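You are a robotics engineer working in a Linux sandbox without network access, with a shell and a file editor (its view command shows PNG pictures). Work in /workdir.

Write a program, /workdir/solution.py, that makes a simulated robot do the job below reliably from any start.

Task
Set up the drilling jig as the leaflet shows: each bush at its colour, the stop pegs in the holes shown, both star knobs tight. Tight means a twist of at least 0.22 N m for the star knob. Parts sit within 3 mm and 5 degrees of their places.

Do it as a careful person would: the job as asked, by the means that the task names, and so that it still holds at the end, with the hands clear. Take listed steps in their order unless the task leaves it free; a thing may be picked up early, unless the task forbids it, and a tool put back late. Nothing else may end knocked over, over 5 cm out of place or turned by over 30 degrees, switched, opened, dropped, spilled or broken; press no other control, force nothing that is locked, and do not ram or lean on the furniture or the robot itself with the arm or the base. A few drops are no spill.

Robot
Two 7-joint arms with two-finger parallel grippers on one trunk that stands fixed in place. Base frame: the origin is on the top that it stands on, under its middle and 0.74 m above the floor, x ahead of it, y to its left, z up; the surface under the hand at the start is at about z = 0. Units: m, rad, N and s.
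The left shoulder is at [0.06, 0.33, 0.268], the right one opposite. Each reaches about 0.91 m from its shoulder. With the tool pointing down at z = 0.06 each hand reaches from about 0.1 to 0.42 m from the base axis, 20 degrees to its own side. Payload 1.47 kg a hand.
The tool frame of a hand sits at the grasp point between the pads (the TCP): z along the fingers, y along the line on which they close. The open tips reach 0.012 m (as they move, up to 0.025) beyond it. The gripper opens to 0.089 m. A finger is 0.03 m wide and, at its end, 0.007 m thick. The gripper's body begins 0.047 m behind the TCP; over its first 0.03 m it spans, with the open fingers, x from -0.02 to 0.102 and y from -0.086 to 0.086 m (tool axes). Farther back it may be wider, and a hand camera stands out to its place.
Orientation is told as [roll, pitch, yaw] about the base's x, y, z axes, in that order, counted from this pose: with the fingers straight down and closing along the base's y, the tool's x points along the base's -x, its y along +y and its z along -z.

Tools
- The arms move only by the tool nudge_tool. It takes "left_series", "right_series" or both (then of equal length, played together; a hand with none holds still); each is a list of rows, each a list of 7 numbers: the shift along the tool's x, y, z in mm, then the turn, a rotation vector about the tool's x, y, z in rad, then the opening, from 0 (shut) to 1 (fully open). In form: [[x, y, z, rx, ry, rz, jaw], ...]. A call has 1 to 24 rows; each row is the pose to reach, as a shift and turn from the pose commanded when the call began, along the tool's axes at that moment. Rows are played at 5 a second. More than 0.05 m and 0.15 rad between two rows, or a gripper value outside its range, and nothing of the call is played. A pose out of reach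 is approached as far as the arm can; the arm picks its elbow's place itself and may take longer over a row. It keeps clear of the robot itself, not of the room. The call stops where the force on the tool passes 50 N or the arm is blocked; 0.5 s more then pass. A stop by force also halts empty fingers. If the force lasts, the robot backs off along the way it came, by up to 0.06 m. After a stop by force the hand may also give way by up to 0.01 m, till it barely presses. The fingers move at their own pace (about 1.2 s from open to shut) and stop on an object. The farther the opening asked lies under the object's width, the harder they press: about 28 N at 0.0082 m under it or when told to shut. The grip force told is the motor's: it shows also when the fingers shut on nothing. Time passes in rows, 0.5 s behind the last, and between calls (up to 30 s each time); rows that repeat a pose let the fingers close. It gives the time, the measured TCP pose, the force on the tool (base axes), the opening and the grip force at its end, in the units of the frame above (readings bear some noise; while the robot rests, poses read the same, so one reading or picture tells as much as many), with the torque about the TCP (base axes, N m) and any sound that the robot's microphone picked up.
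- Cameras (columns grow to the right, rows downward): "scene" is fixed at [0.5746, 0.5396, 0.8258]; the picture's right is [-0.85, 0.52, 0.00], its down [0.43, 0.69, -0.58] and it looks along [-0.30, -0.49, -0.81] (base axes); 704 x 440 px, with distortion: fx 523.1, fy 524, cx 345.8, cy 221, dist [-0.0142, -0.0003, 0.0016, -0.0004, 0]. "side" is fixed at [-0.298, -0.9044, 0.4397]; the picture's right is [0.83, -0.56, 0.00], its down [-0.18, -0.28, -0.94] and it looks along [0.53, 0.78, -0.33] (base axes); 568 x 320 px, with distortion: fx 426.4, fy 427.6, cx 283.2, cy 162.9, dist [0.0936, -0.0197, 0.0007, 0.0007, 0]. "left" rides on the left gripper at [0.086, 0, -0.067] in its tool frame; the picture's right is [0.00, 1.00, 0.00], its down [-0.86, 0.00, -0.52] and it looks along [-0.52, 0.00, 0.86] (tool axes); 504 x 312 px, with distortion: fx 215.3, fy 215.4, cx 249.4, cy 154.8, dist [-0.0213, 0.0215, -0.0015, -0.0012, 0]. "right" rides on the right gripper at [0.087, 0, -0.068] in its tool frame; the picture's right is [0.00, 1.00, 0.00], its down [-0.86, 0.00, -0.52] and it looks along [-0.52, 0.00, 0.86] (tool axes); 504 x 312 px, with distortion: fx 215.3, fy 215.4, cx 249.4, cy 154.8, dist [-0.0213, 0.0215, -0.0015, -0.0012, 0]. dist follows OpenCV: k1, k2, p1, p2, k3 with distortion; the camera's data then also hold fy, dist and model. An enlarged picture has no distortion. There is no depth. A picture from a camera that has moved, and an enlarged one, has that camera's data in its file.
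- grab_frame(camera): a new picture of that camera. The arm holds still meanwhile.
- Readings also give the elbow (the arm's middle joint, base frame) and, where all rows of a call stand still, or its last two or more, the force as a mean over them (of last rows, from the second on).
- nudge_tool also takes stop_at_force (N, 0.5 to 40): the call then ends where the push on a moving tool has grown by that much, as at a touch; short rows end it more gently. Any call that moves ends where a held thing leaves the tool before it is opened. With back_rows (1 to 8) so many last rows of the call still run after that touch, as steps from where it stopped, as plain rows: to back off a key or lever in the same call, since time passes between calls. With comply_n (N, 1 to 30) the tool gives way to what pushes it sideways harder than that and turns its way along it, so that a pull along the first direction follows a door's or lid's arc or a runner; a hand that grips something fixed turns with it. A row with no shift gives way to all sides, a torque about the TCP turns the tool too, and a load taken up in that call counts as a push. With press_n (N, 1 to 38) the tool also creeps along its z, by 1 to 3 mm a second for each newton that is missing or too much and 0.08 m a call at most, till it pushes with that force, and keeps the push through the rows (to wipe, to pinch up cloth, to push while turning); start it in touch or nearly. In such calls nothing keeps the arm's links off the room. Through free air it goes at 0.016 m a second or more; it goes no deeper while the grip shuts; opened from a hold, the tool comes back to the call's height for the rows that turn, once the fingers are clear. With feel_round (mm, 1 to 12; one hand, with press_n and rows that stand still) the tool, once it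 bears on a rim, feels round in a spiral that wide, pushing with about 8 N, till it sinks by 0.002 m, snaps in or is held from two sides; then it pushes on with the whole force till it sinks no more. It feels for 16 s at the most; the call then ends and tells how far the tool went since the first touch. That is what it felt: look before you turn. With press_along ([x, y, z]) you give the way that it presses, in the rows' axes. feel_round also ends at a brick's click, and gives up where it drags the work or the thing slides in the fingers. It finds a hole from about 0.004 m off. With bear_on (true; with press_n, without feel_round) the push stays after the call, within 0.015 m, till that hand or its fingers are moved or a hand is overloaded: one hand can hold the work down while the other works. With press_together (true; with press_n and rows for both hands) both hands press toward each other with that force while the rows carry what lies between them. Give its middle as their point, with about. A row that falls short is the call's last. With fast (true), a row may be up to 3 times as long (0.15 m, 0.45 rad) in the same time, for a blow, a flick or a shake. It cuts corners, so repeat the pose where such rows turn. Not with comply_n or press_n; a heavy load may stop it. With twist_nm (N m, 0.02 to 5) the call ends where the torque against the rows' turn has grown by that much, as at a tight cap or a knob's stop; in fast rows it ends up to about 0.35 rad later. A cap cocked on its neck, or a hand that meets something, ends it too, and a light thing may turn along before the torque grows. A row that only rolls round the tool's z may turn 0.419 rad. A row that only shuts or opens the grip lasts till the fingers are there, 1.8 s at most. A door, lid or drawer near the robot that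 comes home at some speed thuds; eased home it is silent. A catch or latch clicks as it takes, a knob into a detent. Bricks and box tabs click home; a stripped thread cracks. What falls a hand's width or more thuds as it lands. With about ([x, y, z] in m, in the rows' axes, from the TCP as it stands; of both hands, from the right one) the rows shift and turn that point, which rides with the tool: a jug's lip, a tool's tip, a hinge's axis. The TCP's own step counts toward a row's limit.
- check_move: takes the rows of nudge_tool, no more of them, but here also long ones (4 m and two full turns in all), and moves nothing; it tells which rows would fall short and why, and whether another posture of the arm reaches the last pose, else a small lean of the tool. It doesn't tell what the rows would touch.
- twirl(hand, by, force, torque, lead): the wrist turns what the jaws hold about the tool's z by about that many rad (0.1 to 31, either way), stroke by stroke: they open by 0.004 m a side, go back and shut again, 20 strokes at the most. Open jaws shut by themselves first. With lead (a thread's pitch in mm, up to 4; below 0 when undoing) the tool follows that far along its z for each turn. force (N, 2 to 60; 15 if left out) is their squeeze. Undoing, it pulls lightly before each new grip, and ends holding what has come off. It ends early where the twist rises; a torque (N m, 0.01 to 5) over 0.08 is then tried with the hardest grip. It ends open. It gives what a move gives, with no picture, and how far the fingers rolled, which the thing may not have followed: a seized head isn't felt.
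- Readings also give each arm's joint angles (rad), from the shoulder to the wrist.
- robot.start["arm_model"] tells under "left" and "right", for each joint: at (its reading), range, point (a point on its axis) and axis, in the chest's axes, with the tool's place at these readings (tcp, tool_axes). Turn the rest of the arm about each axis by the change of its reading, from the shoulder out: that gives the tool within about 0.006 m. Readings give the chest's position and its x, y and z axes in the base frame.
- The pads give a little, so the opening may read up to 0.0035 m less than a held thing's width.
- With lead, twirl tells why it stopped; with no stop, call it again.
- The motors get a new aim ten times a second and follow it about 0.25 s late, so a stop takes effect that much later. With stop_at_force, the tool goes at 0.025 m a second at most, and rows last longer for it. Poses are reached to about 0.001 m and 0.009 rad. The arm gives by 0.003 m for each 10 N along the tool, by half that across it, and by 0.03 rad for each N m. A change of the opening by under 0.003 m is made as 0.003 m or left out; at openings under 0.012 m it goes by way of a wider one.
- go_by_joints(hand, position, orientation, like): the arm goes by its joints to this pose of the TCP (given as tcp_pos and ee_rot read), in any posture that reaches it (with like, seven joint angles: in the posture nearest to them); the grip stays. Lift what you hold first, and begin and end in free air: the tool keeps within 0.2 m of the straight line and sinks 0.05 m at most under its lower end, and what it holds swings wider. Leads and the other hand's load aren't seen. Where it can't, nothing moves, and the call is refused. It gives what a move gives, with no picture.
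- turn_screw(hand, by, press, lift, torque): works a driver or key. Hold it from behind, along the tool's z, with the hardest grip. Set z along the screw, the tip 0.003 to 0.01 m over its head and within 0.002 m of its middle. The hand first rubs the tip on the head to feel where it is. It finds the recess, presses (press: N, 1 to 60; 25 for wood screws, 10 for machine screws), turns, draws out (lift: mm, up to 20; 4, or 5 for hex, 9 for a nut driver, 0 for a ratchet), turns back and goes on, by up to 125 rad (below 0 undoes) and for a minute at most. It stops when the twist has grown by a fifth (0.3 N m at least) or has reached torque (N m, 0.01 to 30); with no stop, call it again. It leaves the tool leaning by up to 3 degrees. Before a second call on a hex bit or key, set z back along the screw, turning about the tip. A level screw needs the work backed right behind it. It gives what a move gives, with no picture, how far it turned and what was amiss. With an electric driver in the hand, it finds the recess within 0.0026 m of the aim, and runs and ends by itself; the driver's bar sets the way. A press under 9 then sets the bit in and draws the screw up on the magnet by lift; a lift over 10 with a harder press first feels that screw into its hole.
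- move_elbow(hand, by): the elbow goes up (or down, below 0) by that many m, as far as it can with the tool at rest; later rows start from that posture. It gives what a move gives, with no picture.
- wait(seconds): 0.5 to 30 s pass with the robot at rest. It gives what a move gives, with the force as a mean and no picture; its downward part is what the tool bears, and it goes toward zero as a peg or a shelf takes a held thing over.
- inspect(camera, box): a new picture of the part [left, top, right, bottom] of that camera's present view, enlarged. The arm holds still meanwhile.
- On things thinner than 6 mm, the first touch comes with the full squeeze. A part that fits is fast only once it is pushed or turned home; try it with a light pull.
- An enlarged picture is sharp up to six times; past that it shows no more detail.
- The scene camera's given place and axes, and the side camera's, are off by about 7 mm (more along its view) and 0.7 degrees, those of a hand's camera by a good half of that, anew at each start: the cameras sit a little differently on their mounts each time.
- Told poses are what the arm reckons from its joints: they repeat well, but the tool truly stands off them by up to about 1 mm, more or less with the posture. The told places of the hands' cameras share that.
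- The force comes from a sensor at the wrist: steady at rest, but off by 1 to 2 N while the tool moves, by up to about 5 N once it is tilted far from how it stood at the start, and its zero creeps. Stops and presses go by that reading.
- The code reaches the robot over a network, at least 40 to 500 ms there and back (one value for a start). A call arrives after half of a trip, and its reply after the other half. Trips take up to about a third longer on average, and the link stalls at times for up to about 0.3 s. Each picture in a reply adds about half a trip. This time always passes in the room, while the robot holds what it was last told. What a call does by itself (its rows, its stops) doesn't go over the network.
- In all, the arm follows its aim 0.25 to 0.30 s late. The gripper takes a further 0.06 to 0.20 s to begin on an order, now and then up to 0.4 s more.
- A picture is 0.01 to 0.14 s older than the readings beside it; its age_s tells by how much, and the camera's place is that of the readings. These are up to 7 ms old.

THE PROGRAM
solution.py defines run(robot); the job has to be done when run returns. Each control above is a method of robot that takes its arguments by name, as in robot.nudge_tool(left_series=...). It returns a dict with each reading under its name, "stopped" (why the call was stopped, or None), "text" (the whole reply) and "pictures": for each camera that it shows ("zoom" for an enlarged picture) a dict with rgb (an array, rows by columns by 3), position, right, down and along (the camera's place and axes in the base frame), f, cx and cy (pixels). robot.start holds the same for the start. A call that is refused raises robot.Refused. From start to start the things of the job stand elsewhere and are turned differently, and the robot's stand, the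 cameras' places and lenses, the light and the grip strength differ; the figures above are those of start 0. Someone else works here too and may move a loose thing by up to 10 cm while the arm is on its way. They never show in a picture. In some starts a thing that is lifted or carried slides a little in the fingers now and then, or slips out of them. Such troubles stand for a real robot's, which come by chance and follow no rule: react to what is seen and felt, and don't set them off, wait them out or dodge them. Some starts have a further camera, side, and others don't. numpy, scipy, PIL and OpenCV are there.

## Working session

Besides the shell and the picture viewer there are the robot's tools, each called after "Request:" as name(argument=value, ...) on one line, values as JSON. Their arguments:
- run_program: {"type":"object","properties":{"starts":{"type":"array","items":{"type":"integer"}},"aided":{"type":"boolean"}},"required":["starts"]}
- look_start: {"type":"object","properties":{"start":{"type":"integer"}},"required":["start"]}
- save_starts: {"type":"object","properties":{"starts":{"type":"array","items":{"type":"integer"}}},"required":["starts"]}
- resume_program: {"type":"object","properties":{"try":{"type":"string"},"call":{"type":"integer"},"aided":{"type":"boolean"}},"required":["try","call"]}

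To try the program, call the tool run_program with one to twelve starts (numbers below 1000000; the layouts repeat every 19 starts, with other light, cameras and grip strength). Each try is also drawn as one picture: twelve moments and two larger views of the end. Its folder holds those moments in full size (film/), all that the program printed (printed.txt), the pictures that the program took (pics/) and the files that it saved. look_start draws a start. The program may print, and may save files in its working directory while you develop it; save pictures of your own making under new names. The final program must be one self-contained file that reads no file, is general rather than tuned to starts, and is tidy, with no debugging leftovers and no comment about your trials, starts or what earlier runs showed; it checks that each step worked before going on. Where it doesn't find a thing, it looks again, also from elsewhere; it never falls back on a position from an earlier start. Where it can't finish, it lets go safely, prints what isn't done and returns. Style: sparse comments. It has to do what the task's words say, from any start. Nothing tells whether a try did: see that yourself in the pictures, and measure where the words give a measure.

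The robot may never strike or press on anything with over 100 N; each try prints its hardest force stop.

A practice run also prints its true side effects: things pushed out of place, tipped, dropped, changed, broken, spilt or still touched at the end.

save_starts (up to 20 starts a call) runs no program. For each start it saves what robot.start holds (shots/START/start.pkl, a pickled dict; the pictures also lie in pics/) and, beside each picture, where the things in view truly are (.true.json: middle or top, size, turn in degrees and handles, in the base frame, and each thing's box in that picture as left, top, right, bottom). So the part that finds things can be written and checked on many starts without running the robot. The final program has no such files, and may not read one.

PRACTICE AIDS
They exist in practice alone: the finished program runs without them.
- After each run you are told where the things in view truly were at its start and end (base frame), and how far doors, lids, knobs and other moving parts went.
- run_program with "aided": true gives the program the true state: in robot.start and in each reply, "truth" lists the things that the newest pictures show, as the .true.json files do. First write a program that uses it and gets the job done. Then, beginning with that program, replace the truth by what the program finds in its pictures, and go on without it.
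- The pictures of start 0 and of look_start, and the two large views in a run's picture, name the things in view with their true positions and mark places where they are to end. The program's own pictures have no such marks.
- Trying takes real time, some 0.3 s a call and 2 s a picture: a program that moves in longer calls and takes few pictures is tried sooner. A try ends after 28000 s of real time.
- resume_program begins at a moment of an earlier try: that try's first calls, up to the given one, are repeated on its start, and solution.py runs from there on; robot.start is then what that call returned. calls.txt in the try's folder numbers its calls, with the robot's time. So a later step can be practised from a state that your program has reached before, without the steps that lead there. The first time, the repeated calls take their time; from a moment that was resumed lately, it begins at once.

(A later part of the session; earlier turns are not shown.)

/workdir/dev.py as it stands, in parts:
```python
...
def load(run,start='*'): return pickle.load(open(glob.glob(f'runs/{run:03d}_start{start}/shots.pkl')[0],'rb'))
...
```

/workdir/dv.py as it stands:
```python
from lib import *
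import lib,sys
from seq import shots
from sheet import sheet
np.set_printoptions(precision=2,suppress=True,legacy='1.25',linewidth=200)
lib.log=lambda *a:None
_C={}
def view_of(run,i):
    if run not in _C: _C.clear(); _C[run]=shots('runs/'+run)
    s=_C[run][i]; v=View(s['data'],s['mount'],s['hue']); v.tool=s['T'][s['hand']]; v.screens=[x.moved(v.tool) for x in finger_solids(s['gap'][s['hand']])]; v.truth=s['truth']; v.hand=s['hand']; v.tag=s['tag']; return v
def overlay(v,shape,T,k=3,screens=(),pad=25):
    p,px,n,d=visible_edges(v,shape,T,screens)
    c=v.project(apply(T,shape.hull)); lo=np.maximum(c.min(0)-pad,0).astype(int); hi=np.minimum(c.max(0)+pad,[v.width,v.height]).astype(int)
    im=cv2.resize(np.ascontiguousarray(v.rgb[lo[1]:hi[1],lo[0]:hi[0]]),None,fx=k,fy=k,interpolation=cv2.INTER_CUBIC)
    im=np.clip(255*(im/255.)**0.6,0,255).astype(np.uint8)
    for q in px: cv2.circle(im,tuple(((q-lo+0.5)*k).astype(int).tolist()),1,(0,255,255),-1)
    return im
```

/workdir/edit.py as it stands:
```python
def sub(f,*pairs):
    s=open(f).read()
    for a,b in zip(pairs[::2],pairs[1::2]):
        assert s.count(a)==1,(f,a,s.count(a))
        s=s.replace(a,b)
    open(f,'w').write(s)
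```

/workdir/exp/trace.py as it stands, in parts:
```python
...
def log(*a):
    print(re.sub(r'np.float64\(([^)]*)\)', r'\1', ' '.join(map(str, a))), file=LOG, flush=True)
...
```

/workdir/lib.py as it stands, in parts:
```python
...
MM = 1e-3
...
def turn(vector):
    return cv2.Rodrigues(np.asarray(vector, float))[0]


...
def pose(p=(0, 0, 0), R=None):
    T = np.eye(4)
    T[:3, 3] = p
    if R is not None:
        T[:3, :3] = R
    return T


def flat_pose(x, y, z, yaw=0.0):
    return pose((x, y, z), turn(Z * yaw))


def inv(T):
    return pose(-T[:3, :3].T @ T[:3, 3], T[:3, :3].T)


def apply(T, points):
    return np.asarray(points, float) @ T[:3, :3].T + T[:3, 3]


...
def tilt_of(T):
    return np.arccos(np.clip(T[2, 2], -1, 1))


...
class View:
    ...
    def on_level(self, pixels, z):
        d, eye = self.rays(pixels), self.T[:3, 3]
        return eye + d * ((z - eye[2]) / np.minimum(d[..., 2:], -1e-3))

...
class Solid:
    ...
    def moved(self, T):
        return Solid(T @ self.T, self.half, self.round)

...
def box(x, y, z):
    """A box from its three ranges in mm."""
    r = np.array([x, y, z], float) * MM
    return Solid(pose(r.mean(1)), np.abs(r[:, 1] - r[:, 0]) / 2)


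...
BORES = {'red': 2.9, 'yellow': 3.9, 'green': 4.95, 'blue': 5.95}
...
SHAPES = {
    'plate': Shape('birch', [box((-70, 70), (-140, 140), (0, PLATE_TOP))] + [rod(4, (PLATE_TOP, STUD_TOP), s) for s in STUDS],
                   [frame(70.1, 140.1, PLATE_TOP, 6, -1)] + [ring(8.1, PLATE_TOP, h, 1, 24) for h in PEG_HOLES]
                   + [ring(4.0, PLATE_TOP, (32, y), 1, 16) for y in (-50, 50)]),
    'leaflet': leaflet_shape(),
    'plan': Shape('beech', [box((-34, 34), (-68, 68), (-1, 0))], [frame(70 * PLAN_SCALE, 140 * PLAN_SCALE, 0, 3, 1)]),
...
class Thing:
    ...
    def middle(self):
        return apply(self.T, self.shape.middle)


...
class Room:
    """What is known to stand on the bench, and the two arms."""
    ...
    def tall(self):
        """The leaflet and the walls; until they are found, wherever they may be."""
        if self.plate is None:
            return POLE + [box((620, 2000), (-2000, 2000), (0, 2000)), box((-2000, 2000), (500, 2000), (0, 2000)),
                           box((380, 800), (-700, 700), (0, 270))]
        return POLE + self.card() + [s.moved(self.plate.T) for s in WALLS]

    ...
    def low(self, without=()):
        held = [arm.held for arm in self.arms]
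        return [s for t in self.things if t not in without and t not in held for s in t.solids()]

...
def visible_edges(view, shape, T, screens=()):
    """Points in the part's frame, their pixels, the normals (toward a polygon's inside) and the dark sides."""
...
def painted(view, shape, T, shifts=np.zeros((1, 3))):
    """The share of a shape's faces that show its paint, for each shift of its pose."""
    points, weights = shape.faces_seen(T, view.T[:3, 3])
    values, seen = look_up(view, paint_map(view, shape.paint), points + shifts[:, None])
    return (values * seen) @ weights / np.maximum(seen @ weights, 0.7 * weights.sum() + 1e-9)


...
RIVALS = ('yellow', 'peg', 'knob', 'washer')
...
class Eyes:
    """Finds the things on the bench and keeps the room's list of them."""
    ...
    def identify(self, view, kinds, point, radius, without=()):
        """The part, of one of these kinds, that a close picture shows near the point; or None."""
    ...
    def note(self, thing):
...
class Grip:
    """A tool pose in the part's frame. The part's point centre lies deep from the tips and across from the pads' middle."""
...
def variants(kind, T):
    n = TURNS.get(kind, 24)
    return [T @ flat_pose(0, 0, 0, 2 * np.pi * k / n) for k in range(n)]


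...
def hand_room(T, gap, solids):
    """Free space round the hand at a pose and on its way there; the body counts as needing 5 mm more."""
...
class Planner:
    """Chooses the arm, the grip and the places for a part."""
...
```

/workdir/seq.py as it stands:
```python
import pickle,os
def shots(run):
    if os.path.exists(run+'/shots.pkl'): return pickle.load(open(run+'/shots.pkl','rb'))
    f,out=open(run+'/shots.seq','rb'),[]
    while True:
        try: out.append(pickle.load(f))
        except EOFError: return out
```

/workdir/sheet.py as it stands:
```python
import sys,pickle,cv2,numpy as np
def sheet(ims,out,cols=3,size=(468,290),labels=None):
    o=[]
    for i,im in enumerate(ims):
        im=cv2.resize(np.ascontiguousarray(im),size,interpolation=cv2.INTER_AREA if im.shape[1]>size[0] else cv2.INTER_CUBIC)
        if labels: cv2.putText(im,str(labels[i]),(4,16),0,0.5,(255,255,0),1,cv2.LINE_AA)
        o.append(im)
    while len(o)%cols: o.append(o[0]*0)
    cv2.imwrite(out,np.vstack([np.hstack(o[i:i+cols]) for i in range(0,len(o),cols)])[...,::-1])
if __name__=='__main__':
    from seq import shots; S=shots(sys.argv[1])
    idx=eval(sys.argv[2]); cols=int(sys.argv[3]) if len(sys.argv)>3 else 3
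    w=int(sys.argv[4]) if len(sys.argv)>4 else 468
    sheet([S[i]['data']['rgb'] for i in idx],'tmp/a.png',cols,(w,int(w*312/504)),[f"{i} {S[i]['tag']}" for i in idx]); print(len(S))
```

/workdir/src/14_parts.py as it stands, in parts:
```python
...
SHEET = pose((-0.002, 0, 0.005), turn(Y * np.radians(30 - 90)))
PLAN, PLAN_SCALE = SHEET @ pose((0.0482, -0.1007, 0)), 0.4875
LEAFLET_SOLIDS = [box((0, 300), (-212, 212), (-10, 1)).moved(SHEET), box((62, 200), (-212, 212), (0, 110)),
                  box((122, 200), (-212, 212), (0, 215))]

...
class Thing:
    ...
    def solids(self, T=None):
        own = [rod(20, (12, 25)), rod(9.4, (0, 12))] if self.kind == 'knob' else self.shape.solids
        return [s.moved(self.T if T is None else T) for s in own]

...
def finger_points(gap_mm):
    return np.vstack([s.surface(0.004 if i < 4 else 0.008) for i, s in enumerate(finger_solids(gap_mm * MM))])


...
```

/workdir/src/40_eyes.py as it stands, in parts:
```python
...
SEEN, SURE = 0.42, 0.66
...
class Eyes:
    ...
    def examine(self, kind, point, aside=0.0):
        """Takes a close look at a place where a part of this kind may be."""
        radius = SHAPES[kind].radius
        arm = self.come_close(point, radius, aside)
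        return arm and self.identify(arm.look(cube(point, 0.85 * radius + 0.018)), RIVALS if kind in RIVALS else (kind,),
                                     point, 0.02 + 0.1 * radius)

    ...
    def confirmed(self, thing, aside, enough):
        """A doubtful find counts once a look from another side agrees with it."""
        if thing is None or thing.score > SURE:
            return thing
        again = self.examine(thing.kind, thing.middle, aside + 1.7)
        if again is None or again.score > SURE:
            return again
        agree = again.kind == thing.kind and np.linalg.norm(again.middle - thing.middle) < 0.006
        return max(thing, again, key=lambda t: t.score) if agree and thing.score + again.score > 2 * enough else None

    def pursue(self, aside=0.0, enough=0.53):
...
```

```bash
cd /workdir; cat >> dv.py <<'EOF'
import re,types,pickle
TNAMES = {'pinned fence': ('fence', 18.5), 'riser block': ('riser', 15), 'guide bar': ('bar', 7), 'wide washer': ('washer', 1.25), 'star knob': ('knob', 12.5), 'brass stop peg': ('peg', 16), 'bush holder': ('holder', 11), **{c + ' drill bush': (c, 13.25) for c in BORES}}
def nums(s): return [float(x) for x in re.findall(r'-?\d+\.?\d*(?:e-?\d+)?',s)]
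def room_of(run,kinds=('holder','bar')):
    L=open(f'runs/{run}/log.txt').read().split('\n')
    room=Room(types.SimpleNamespace(start=pickle.load(open('shots/8/start.pkl','rb')))); E=Eyes(room)
    n=nums([l for l in L if l.startswith('calibrated')][-1]); room.plate=Thing('plate',flat_pose(n[7]*MM,n[8]*MM,0,np.radians(n[10]))); room.things.append(room.plate)
    for a in room.arms: a.plate=room.plate.T
    n=nums([l for l in L if l.startswith('leaflet')][-1]); room.leaflet=flat_pose(*n[:3],np.radians(n[3]+90))@pose((-.0965,0,0))
    for l in L:
        if l.startswith('STOCK'): break
        if l.startswith('FOUND') and (kinds is None or l.split()[1] in kinds):
            k=l.split()[1]; n=nums(l)
            if n[4]<5: E.note(Thing(k,flat_pose(n[1]*MM,n[2]*MM,n[3]*MM-SHAPES[k].middle[2],np.radians(n[5])),n[0]))
    return room,E
EOF
cat > t31.py <<'EOF'
from dv import *
import dv
for run in sys.argv[1:]:
    room,E=room_of(run); view_of(run,0); S=dv._C[run]; out=[]
    stock=[int(l.split()[3]) for l in open(f'runs/{run}/log.txt').read().split('STOCK')[0].split('\n') if 'picture' in l][-1]
    for i,s in enumerate(S):
        if not s['tag'].endswith('examine') or s['data']['f']/215.3<2.2 or (i>stock and run!='021_start147'): continue
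        v=view_of(run,i); p=v.on_level(np.array([v.width/2,v.height/2]),0.015)
        t=E.identify(v,RIVALS,p,0.022)
        if t:
            c=[(np.linalg.norm(apply(t.T,[0,0,TNAMES[x['name']][1]*MM])-x['centre']),x['tilt']) for x in v.truth if TNAMES.get(x['name'],(0,))[0]==t.kind]
            d,tl=min(c,default=(9,0)); out.append(f"{i}:{t.kind} {t.score:.2f}"+(f' t{np.degrees(tilt_of(t.T)):.0f}' if tilt_of(t.T)>0.1 else '')+(f' BAD({d*1e3:.0f})' if d>0.003 or abs(tl-np.degrees(tilt_of(t.T)))>10 else ''))
    print(run,' | '.join(out),flush=True)
EOF
(timeout 550 python3 t31.py 021_start139 021_start143 021_start133 &  timeout 550 python3 t31.py 021_start147 & timeout 550 python3 t31.py 021_start140 021_start141 021_start142 021_start145 ; wait); nproc
```

```text
021_start139 32:washer 0.85 | 33:washer 0.85 | 37:knob 0.80 | 38:knob 0.79 t93 BAD(540) | 40:yellow 0.85 | 43:knob 0.84 | 44:peg 0.73 | 45:peg 0.73
021_start140 33:washer 0.84 | 34:washer 0.84 | 35:washer 0.86 | 40:knob 0.90 | 41:knob 0.90 | 43:yellow 0.89 | 46:peg 0.78 | 47:peg 0.75
021_start143 35:washer 0.84 | 36:washer 0.93 | 40:knob 0.89 | 41:knob 0.56 t94 BAD(546) | 43:yellow 0.92 | 46:peg 0.75 | 47:peg 0.77
021_start141 33:washer 0.91 | 34:washer 0.94 | 35:washer 0.97 | 39:knob 0.87 | 40:knob 0.86 | 43:yellow 0.83 | 46:peg 0.67 | 47:peg 0.83
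021_start133 32:washer 0.93 | 33:washer 0.93 | 34:washer 0.94 | 38:knob 0.85 | 39:knob 0.84 | 41:yellow 0.89 | 44:peg 0.70 | 45:peg 0.73
021_start142 32:washer 0.91 | 33:knob 0.87 | 34:washer 0.89 | 38:knob 0.90 | 40:yellow 0.89 | 43:peg 0.84 | 44:peg 0.70
021_start145 32:knob 0.42 t95 BAD(18) | 33:washer 0.86 | 34:washer 0.92 | 39:knob 0.83 | 43:washer 0.50 BAD(204) | 46:yellow 0.87 | 49:peg 0.71 | 50:peg 0.81 | 59:knob 0.85
021_start147 32:washer 0.92 | 33:washer 0.92 | 39:knob 0.73 | 40:knob 0.90 | 42:yellow 0.91 | 45:peg 0.74 | 46:peg 0.79 | 88:knob 0.72 t180 | 89:knob 0.78 t180 | 90:knob 0.69 t180 | 93:knob 0.70 t180 | 94:knob 0.66 t180 | 103:knob 0.78 t180 | 104:knob 0.68 t180 | 105:knob 0.69 t180 | 119:knob 0.74 t180 | 122:knob 0.72 t180 | 123:knob 0.66 t180 | 132:knob 0.70 t180 | 134:knob 0.71 t180 | 143:knob 0.71 t180 | 144:knob 0.77 t180 | 145:knob 0.68 t180 | 147:knob 0.57 t180 | 148:knob 0.66 t180 | 157:knob 0.74 t180 | 158:knob 0.78 t180 | 160:washer 0.49 BAD(415) | 163:knob 0.71 t180 | 173:knob 0.68 t180 | 175:knob 0.70 t180 | 176:knob 0.64 t180 | 186:knob 0.67 t180 | 189:knob 0.70 t180 | 192:knob 0.70 t180 | 194:knob 0.77 t180 | 195:knob 0.68 t180 | 197:yellow 0.90 | 199:peg 0.73 | 200:knob 0.75 t180 | 201:knob 0.69 t180 | 202:peg 0.72 | 204:knob 0.69 t180 | 205:knob 0.64 t180 | 216:knob 0.76 t180 | 217:knob 0.68 t180 | 218:knob 0.70 t180 | 220:knob 0.81 t99 BAD(238) | 232:knob 0.75 t180 | 233:knob 0.75 t180 | 234:knob 0.68 t180 | 237:washer 0.46 BAD(418) | 249:knob 0.69 t180 | 250:knob 0.72 t180 | 261:washer 0.43 BAD(476) | 262:knob 0.68 t180 | 265:knob 0.73 t180 | 266:knob 0.74 t180 | 272:yellow 0.85 | 291:knob 0.73 t180 | 293:knob 0.70 t180 | 294:knob 0.76 t180 | 295:knob 0.68 t180 | 297:washer 0.47 BAD(416) | 299:peg 0.82 | 300:peg 0.81 | 309:knob 0.69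 t180 | 312:knob 0.68 t180 | 323:knob 0.67 t180 | 325:knob 0.73 t180 | 326:knob 0.73 t180 | 327:knob 0.74 t180
2
```

```bash
cd /workdir; cat > t32.py <<'EOF'
from dv import *
ims=[]
for run,i in (('021_start139',38),('021_start143',41),('021_start147',220),('021_start145',43)):
    room,E=room_of(run); v=view_of(run,i); p=v.on_level(np.array([v.width/2,v.height/2]),0.015)
    t=E.identify(v,RIVALS,p,0.022); sc=room.low()+room.tall()+room.bases
    print(t.kind,t.score,len(visible_edges(v,t.shape,t.T,sc)[0]),len(visible_edges(v,t.shape,t.T)[0]),painted(v,t.shape,t.T),apply(inv(room.leaflet),t.middle)*1e3)
    ims.append(overlay(v,t.shape,t.T,3,sc,60))
sheet(ims,'tmp/a.png',4,(380,380))
EOF
python3 t32.py
```

```text
knob 0.7936911220347734 147 192 [0.6] [ 47.45 213.51  23.1 ]
knob 0.5592329710222965 144 192 [0.3] [ 31.5  208.82  23.19]
knob 0.8050663891597858 153 193 [0.87] [ 42.27 208.77  23.54]
washer 0.5009752926314296 54 91 [0.83] [-480.54  244.94    6.25]
```

View /workdir/tmp/a.png

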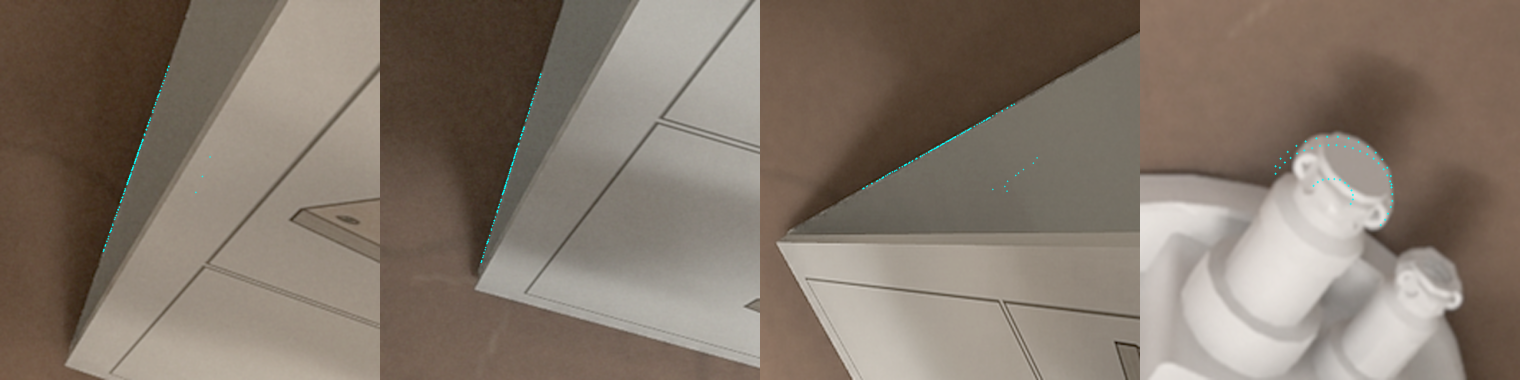

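```bash
cd /workdir; cat > ed.py <<'EOF'
from edit import sub
sub('src/14_parts.py',
'''LEAFLET_SOLIDS = [box((0, 300), (-212, 212), (-10, 1)).moved(SHEET), box((62, 200), (-212, 212), (0, 110)),
                  box((122, 200), (-212, 212), (0, 215))]''',
'''LEAFLET_SOLIDS = [box((0, 300), (-212, 212), (-55, 1)).moved(SHEET), box((62, 200), (-212, 212), (0, 110)),
                  box((122, 200), (-212, 212), (0, 215))]''')
sub('src/40_eyes.py',
'''        """A doubtful find counts once a look from another side agrees with it."""
        if thing is None or thing.score > SURE:
            return thing
        again = self.examine(thing.kind, thing.middle, aside + 1.7)
        if again is None or again.score > SURE:
            return again
        agree = again.kind == thing.kind and np.linalg.norm(again.middle - thing.middle) < 0.006
        return max(thing, again, key=lambda t: t.score) if agree and thing.score + again.score > 2 * enough else None
''','''        """A doubtful find, or a part on its side, counts once a look from elsewhere agrees with it."""
        def is_plain(found):
            return found.score > SURE and abs(found.T[2, 2]) > 0.9

        if thing is None or is_plain(thing):
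            return thing
        for turn_by in (1.7, -1.7)[:1 + (thing.score > SURE)]:
            again = self.examine(thing.kind, thing.middle, aside + turn_by)
            if again and is_plain(again):
                return again
            if again and again.kind == thing.kind and np.linalg.norm(again.middle - thing.middle) < 0.006 \\
                    and thing.score + again.score > 2 * enough:
                return max(thing, again, key=lambda t: t.score)
        return None
''')
EOF
python3 ed.py; ./mk exp/trace.py; cat t18.py | head -20; cat > t33.py <<'EOF'
from dv import *
import time
room,E=room_of('021_start150',None)
f=Thing('fence',None)
v=view_of('021_start150',34); f=E.identify(v,('fence',),np.array([.49,-.054,.01]),0.028); room.things.append(f)
print(f.T, room.leaflet)
P=Planner(room)
for along in (-66,-60,-50,-40,-25,0,25,40,50,60):
  row=[]
  for roll in (0,0.12,0.24,-0.12,-0.24):
    best=-99
    for flip in (0,np.pi):
      for lean in (0,-0.3,0.3):
       for deep in (5,1):
        g=Grip(0,24,turn(Y*np.pi/2)@turn(Z*np.pi/2)@turn(Z*flip)@turn(X*roll*np.cos(flip))@turn(Y*lean),(0,along,25),deep)
        for T in variants('fence',f.T):
            at=T@g.T
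            if at[2,2]<-0.5 and apply(at,finger_points(32))[:,2].min()>0.0007: best=max(best,hand_room(at,0.032,room.solids([f])[1:])*1e3)
    row.append(best)
  print(along,np.array(row))
EOF
python3 t33.py
```

```text
2107 solution.py
from t16 import *
import json
def truth_all(st):
    T={}
    for f in glob.glob(f'shots/{st}/pics/*.true.json'):
        d=json.load(open(f)); d=d if isinstance(d,list) else d.get('things',d)
        for t in d: T[(t['name'],tuple(t['centre']))]=t
    return list(T.values())
if __name__=='__main__':
    print(json.dumps(truth_all(1)[:3])); print(open('NOTES.md').read().count('plate'))
    for st in range(19): print(st,len(truth_all(st)),end='; ')
[[ 0.   -0.11  0.99  0.47]
 [-0.    0.99  0.11 -0.06]
 [-1.   -0.   -0.    0.01]
 [ 0.    0.    0.    1.  ]] [[ 1.    0.02  0.    0.51]
 [-0.02  1.    0.    0.1 ]
 [ 0.    0.    1.   -0.01]
 [ 0.    0.    0.    1.  ]]
-66 [ -3.5   -6.89 -21.4   -2.68  -2.53]
-60 [ -4.64 -11.44 -21.79  -3.03  -2.55]
-50 [ -6.64 -12.44 -27.34  -4.06  -3.07]
-40 [-10.73 -17.44 -27.78  -3.53  -3.83]
-25 [ -9.08 -18.79 -27.89  -4.09  -5.49]
0 [ -6.33 -16.04 -27.6   -5.87  -7.32]
25 [ -3.58 -13.29 -24.85  -4.83  -8.09]
40 [ -1.93 -11.64 -23.2    0.98   0.1 ]
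50 [ -0.83 -10.54 -22.11   6.37   7.49]
60 [  0.27  -9.44 -21.01   7.47   8.59]
```

```bash
cd /workdir; awk '/STEP blue .* 0/{n++} n==1' runs/021_start141/log.txt | grep -v 'tried\|^base' | cut -c1-250 | head -75
```

```text
STEP blue (0, -54, 0.5) 0
plans blue 8 0.03 r g0.00 lean0.00 gap36 r0.315 tw0.0 | 0.03 r g0.00 lean0.00 gap36 r0.315 tw-0.2 | 0.12 l g0.00 lean0.00 gap36 r0.501 tw0.0
   #621 r go_by_joints 1.6s t=1245.2 0  p [ 290.5 -114.6  150. ] F [ 0.3 -0.6  0.2] gap 49.7 q [ 0.77 -0.43 -0.02  2.69 -0.    0.87 -0.03] 
   #622 r nudge_tool 0.7s t=1246.2 1  p [ 290.2 -114.7  110.2] F [-0.1 -1.4  0. ] gap 49.7 
   #624 r nudge_tool 1.0s t=1247.8 2  p [ 290.5 -114.6  110.5] F [ 0.2 -0.6  0.2] gap 55.6 
   #625 r picture 109 pick.look_again zoom 2.5
again blue 0.81 [ 0.198 -0.117  0.   ] 0.0
   #626 r nudge_tool 4.3s t=1251.9 8 {'stop_at_force': 5} p [ 290.6 -114.4   40.7] F [ 0.2 -0.5  0.2] gap 35.6 
   #627 r nudge_tool 1.8s t=1253.5 2  p [ 290.7 -114.3   40.6] F [ 0.2 -0.6  0.1] gap 21.6 
   #628 r picture 110 pick.note_hold zoom 4.5
hold blue 0.75 0.75 [-0.25   0.209 -0.007] [-0.217 -0.389 -0.038]
   #629 r nudge_tool 2.3s t=1255.5 3 {'stop_at_force': 35} p [ 291.  -114.4   62.5] F [ 0.3 -0.9 -0.3] gap 21.6 
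   #630 r nudge_tool 1.5s t=1256.7 2  p [ 290.5 -114.8  102.5] F [ 0.3 -0.9 -0.3] gap 21.6 
   #632 r nudge_tool 1.6s t=1258.4 3  p [ 290.6 -115.   220.8] F [ 0.4 -0.5  0. ] gap 21.6 
   #633 r go_by_joints 2.8s t=1260.7 0  p [316.3  43.7 219.7] F [ 0.3 -0.8 -0.1] gap 21.6 q [ 0.87 -0.05  0.09  2.12  0.02  1.06 -0.35] 
   #634 r nudge_tool 2.2s t=1262.7 2  p [316.   44.2 147.6] F [ 0.5 -0.8 -0.2] gap 21.6 
   #636 r picture 111 bring.has_slid zoom 3.3
held blue 0.65 [-0.28   0.024  0.18 ] [ 0.035  0.715 -0.   ] across 0.08 along 0.32
   #637 r picture 112 advance.bring zoom 1.9
   #638 r nudge_tool 1.4s t=1264.6 1  p [315.3  45.4 143. ] F [ 0.3 -0.9  0.1] gap 21.6 
   #639 r nudge_tool 2.8s t=1266.8 4 {'stop_at_force': 4} p [315.   44.8 105.9] F [ 0.4 -0.8 -0.2] gap 21.6 
   #640 r nudge_tool 1.3s t=1268.0 2  p [315.2  45.  106.4] F [ 0.3 -0.8 -0.2] gap 21.6 
   #641 r nudge_tool 3.9s t=1269.7 4 {'stop_at_force': 3} p [315.2  45.5 100.6] F [ 0.4 -0.7  0.5] gap 21.6 stopped in row 4 (right hand): touch [line]
   #642 r nudge_tool 4.4s t=1270.9 2  p [315.2  45.4 100.6] F [ 0.3 -0.5  0.2] gap 21.6 
   #643 r nudge_tool 4.5s t=1272.1 2  p [315.3  45.4 100.6] F [-0.4 -1.5  2.8] gap 21.6 
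   #644 r nudge_tool 4.3s t=1273.2 2  p [315.3  45.5 100.6] F [-0.8 -2.4  4.9] gap 21.6 
   #645 r nudge_tool 4.8s t=1274.4 2  p [315.2  45.4 100.6] F [ 0.  -2.1  6. ] gap 21.6 
>> probe blue [ 0.112  0.172 11.527] depth 2.0 tool x [0.26  0.966]
   #646 r nudge_tool 4.6s t=1275.6 2  p [315.3  45.6 100.2] F [-0.1 -2.4  7.3] gap 21.6 
   #647 r nudge_tool 4.6s t=1276.8 2  p [315.3  45.5 100.2] F [-1.2 -1.6  7.8] gap 21.6 
   #648 r nudge_tool 4.8s t=1278.0 2  p [315.2  45.4 100.2] F [-0.1 -1.3  9. ] gap 21.6 
   #649 r nudge_tool 5.4s t=1279.1 2  p [315.2  45.4 100.2] F [-0.6 -2.1 11.1] gap 21.6 
   #650 r nudge_tool 5.4s t=1280.3 2  p [315.2  45.4 100.2] F [-1.5 -3.2 13.1] gap 21.6 
   #651 r nudge_tool 5.2s t=1281.5 2  p [315.1  45.3 100.1] F [-0.6 -2.8 14.1] gap 21.6 
   #652 r nudge_tool 4.7s t=1282.7 2  p [315.3  45.5 100.1] F [ 0.9 -0.1  0.5] gap 21.6 
>> in blue [ 0.212  0.272 11.027] 11.0 x err 0.32 y err 0.13
   #653 r nudge_tool 80.8s t=1300.0 4 {'press_n': 8, 'feel_round': 3} p [314.9  48.2  95.5] F [  6.7 -11.   11. ] gap 21.2 the right tool went since the first touch: [-0.0003, 0.0026, -0.0045]
   #654 r nudge_tool 5.5s t=1301.2 2  p [314.9  48.3  95.5] F [  6.6 -10.9  10.9] gap 21.2 
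>> in blue [-0.188  3.072  6.427] 6.4 x err 2.92 y err -0.98
   #655 r nudge_tool 6.2s t=1303.0 2  p [314.9  48.2  95.4] F [ 0.4 -0.5  0.2] gap 29.5 
   #656 r nudge_tool 3.7s t=1305.0 3 {'stop_at_force': 6} p [308.3  52.7 121.1] F [ 0.4 -0.6  0.3] gap 29.5 
   #657 r nudge_tool 0.7s t=1306.0 1  p [308.5  52.7 161.4] F [ 0.6 -0.7 -0.1] gap 29.5 
   #658 r nudge_tool 1.2s t=1307.5 2  p [308.6  52.6 161.4] F [ 0.5 -0.8  0.1] gap 52.4 
   #659 r picture 113 settle.find_in_seat zoom 2.3
>> seen blue 0.24 0.33 [0.004 0.02  9.289] 0.1 -0.0
   #660 r go_by_joints 2.0s t=1310.6 0  p [ 200.3 -330.1  560.6] F [ 0.5 -0.8  0.1] gap 52.4 q [-0.   -0.7   0.    1.57  0.    2.27  0.  ] 
   #661 l go_by_joints 2.0s t=1313.1 0  p [315.5  44.1 193.6] F [ 0.7 -0.2  1.3] gap 50.0 q [ 0.82 -0.25  0.02  2.4   0.    0.99 -0.  ] 
   #662 l picture 114 settle.find_in_seat zoom 2.2
>> seen blue 0.39 0.96 [ 0.354 -0.123 13.009] 1.1 0.0
   #663 l go_by_joints 2.3s t=1316.5 0  p [315.8  44.4 193.7] F [ 0.6 -0.5  1.1] gap 50.0 q [ 0.8  -0.25  0.04  2.4   0.01  0.99  1.59] 
   #664 l picture 115 settle.find_in_seat zoom 2.2
>> seen blue 0.26 0.33 [-0.043  0.029 11.663] 0.2 0.0
TROUBLE the blue bush does not sit in its place
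   #665 l wait 1.3s t=1318.5 0 {'seconds': 0.7} p [315.8  44.4 193.7] F [ 0.6 -0.4  0.9] gap 50.0 
   #666 r wait 1.0s t=1319.9 0 {'seconds': 0.7} p [ 200.1 -329.9  560.5] F [ 0.3 -0.7  0.1] gap 52.4 
```

```bash
cd /workdir; for r in runs/020_* runs/021_*; do echo "== $r"; grep '>> probe\|>> in \|>> pressed\|TROUBLE' $r/log.txt | grep -v 'knob\|no grip' | awk '{ if ($2=="probe") {for(i=1;i<=NF;i++) if($i=="depth") d=$(i+1); printf "%s:%s", $3, d} else if ($2=="in") {for(i=1;i<=NF;i++) if($i=="x"&&$(i+1)=="err") printf ">%s(%s,%s) ", $(i-1),$(i+2),$(i+5)} else if ($2=="pressed") printf "P%s ", $4; else printf "[%s] ", $0}'; echo; done
```

```text
== runs/020_start115
fence:12.2>0.8(-0.76,-0.06) riser:55.0>0.0(-0.12,-0.43) riser:54.8>0.2(-0.32,-0.2) bar:24.9>0.1(0.06,0.42) washer:8.7>2.3(0.22,0.36) washer:6.2>4.8(-0.54,0.02) red:2.2>7.4(-0.53,-0.06) P0.3 yellow:4.4>7.0(0.66,-0.25) P-0.3 green:1.9>6.6(-0.21,0.22) P-0.2 blue:6.5>7.0(-0.19,0.26) P-0.3 peg:6.0>8.0(0.21,0.27) P-0.5 peg:6.3>7.7(-0.06,-0.05) P-0.3 
== runs/020_start119
fence:12.8>0.2(-0.53,-0.15) riser:54.9>0.1(-0.18,0.2) riser:54.8>0.2(-0.03,0.78) bar:25.6>-0.6(0.43,-0.03) washer:9.1>1.9(0.6,0.04) washer:9.2>1.8(0.08,-0.53) red:1.7>8.1(-0.45,0.39) P0.2 yellow:1.7>9.8(-0.72,0.52) P0.3 green:5.6>7.2(-0.16,0.61) P0.0 blue:1.7>8.4(-1.51,-0.03) P-0.1 peg:6.8>7.2(0.12,0.15) P0.0 peg:6.8>7.2(-0.18,0.13) P-0.3 
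== runs/020_start123
fence:13.4>-0.4(-0.18,-0.44) riser:54.8>0.2(-0.06,-0.14) riser:54.8>0.2(0.32,-0.16) bar:25.0>0.0(0.14,0.33) [TROUBLE there is no place to set the washer down] [TROUBLE there is no place to set the washer down] [TROUBLE there is no place to set the washer down] [TROUBLE there is no place to set the washer down] [TROUBLE there is no place to set the washer down] [TROUBLE there is no place to set the washer down] [TROUBLE there is no place to set the washer down] [TROUBLE there is no place to set the washer down] [TROUBLE there is no place to set the washer down] [TROUBLE there is no place to set the washer down] [TROUBLE there is no place to set the washer down] [TROUBLE there is no place to set the washer down] [TROUBLE there is no place to set the washer down] [TROUBLE there is no place to set the washer down] 
== runs/020_start132
fence:8.9>2.3(1.4,-1.7) >0.5(2.1,-0.8) riser:55.1>-0.1(0.1,-0.11) [TROUBLE the fingers missed the riser block] riser:55.3>-0.3(0.53,-0.01) bar:24.7>0.3(0.33,0.05) washer:9.3>1.7(0.72,-0.03) washer:9.1>1.9(0.27,0.17) red:2.0>7.5(-0.68,-0.09) P-0.3 [TROUBLE the yellow bush could not be lifted] yellow:2.1>6.7(-0.89,0.02) P-0.2 green:2.0>7.9(-0.26,0.32) P0.0 [TROUBLE the blue bush could not be lifted] blue:2.4>9.5(0.19,-0.28) P-0.3 peg:7.2>6.8(-0.29,-0.06) P-0.1 peg:6.5>7.5(-0.21,0.17) P-0.2 
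== runs/021_start133
fence:12.6>0.4(-0.68,-0.88) riser:55.4>-0.4(0.07,-0.0) riser:54.4>0.6(0.29,-0.6) bar:24.9>0.1(0.18,-0.87) washer:6.4>4.6(0.31,0.27) washer:6.9>4.1(0.3,-0.26) red:2.7>7.7(0.86,-0.58) P-0.7 yellow:6.0>7.5(0.35,-0.11) P-0.7 green:2.6>7.3(0.08,-0.64) P-0.3 blue:2.4>7.6(0.08,-0.6) P-0.3 peg:7.1>6.9(-0.3,-0.12) P-0.7 peg:7.0>7.0(0.18,-0.62) P-0.5 
== runs/021_start136
fence:11.9>1.1(-0.07,0.38) [TROUBLE the fingers met something on their way to the riser block] riser:55.0>0.0(0.1,-0.09) riser:54.8>0.2(0.25,-0.68) bar:25.1>-0.1(0.82,-0.11) washer:9.1>1.9(0.55,-0.13) washer:9.6>1.4(0.45,0.16) [TROUBLE the red bush could not be lifted] red:3.8>7.2(-0.81,0.0) P0.0 yellow:6.3>7.2(-0.86,-0.13) P-0.3 green:6.2>7.3(-0.95,0.74) P-0.1 blue:4.2>7.3(-0.97,0.47) P-0.2 [TROUBLE the right arm was stopped on its way: stopped (right hand): the held thing left the tool; the commanded pose is now the measured one] peg:7.0>7.0(-0.02,0.35) P-0.2 
== runs/021_start139
fence:13.9>-0.9(-0.07,-0.54) riser:54.7>0.3(0.39,0.22) riser:55.1>-0.1(0.31,-0.11) bar:25.0>0.0(0.01,-0.05) washer:7.1>3.9(0.61,0.1) washer:0.2>0.4(-2.09,0.1) red:2.1>8.0(0.41,0.18) P-0.2 yellow:2.4>7.6(-0.42,0.38) P0.0 green:1.9>7.9(-0.66,0.33) P-0.1 blue:2.3>7.7(0.04,0.05) P-0.1 peg:6.3>7.7(0.07,0.22) P-0.5 peg:6.7>7.3(0.16,0.21) P-0.7 
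== runs/021_start140
fence:12.0>1.0(-0.64,-0.1) riser:54.5>0.5(-0.05,-0.41) riser:55.3>-0.3(-0.11,0.28) bar:25.2>-0.2(0.65,-0.3) washer:8.8>2.2(0.21,-0.3) washer:10.1>0.9(-1.35,-0.1) red:1.7>8.1(-0.31,0.21) P-0.6 yellow:2.3>7.1(0.06,0.11) P-0.9 green:2.0>7.9(-0.44,-0.02) P-0.8 blue:2.4>11.0(-0.08,0.45) >3.9(-2.66,0.81) P-0.8 peg:6.5>7.5(0.32,-0.04) P-1.2 peg:6.2>7.8(0.19,-0.21) P-1.3 
== runs/021_start141
fence:12.1>0.9(0.74,-0.17) riser:54.6>0.4(0.67,0.36) riser:54.7>0.3(0.24,-0.21) bar:24.7>0.3(0.3,0.12) washer:0.6>5.3(-1.3,-0.95) washer:6.0>5.0(0.54,-0.1) red:1.9>8.0(-0.25,0.1) P0.2 yellow:1.7>8.0(-0.28,0.23) P0.5 green:2.5>7.8(0.34,-0.24) P0.1 blue:2.0>11.0(0.32,0.13) >6.4(2.92,-0.98) [TROUBLE the blue bush does not sit in its place] 
== runs/021_start142
fence:12.2>0.8(0.44,0.16) riser:55.0>0.0(-0.01,-0.09) riser:55.2>-0.2(-0.39,-0.25) bar:24.9>0.1(0.12,0.27) washer:6.8>4.2(0.04,-0.13) washer:6.7>4.3(0.29,0.1) red:6.2>7.3(-0.37,-0.23) P0.1 yellow:5.9>6.6(-0.02,-0.43) P-0.4 green:2.9>7.0(-0.16,0.13) P0.1 blue:4.5>7.3(-0.15,0.01) P0.2 peg:6.1>7.9(0.25,0.12) P-0.2 peg:7.2>6.8(-0.18,0.32) P0.0 
== runs/021_start143
fence:12.7>0.3(-0.29,1.02) riser:55.1>-0.1(0.08,0.01) riser:54.8>0.2(-0.2,-0.27) bar:24.8>0.2(0.39,-0.07) washer:6.7>4.3(0.14,0.22) washer:7.4>3.6(0.14,0.32) red:1.9>7.8(-0.73,-0.02) P-0.1 yellow:1.5>9.0(-0.83,-0.14) P0.2 green:1.9>6.2(-0.37,0.1) P0.1 blue:6.0>7.5(-0.41,0.1) P0.2 peg:6.3>7.7(0.14,0.04) P0.0 peg:6.4>7.6(0.18,-0.23) P-0.2 
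== runs/021_start145
fence:12.0>1.0(-0.46,-0.38) riser:54.8>0.2(-0.23,0.62) riser:55.0>0.0(0.27,-0.16) bar:25.1>-0.1(0.16,0.04) washer:6.9>4.1(0.34,0.19) washer:6.8>4.2(-0.11,-0.04) red:4.0>6.9(0.11,-0.03) P-0.1 yellow:1.7>10.8(-0.37,0.5) >5.1(1.59,0.51) P-0.2 green:2.7>7.4(0.17,0.07) P0.1 blue:3.6>7.1(0.84,0.2) P0.0 peg:6.1>7.9(0.37,0.33) P-0.3 peg:6.5>7.5(-0.41,0.11) P-0.1 
== runs/021_start147
fence:13.0>-0.0(0.02,-0.35) [TROUBLE the riser block is no longer where it was] [TROUBLE the riser block is no longer where it was] riser:55.1>-0.1(-0.18,-0.12) riser:54.7>0.3(0.27,-0.28) bar:24.8>0.2(-0.07,0.31) washer:5.0>6.0(-0.05,-0.12) washer:5.2>5.8(-0.65,0.46) [TROUBLE the left arm was stopped on its way: stopped in row 1 (left hand): the held thing left the tool; the commanded pose is now the measured one] 
== runs/021_start150
```

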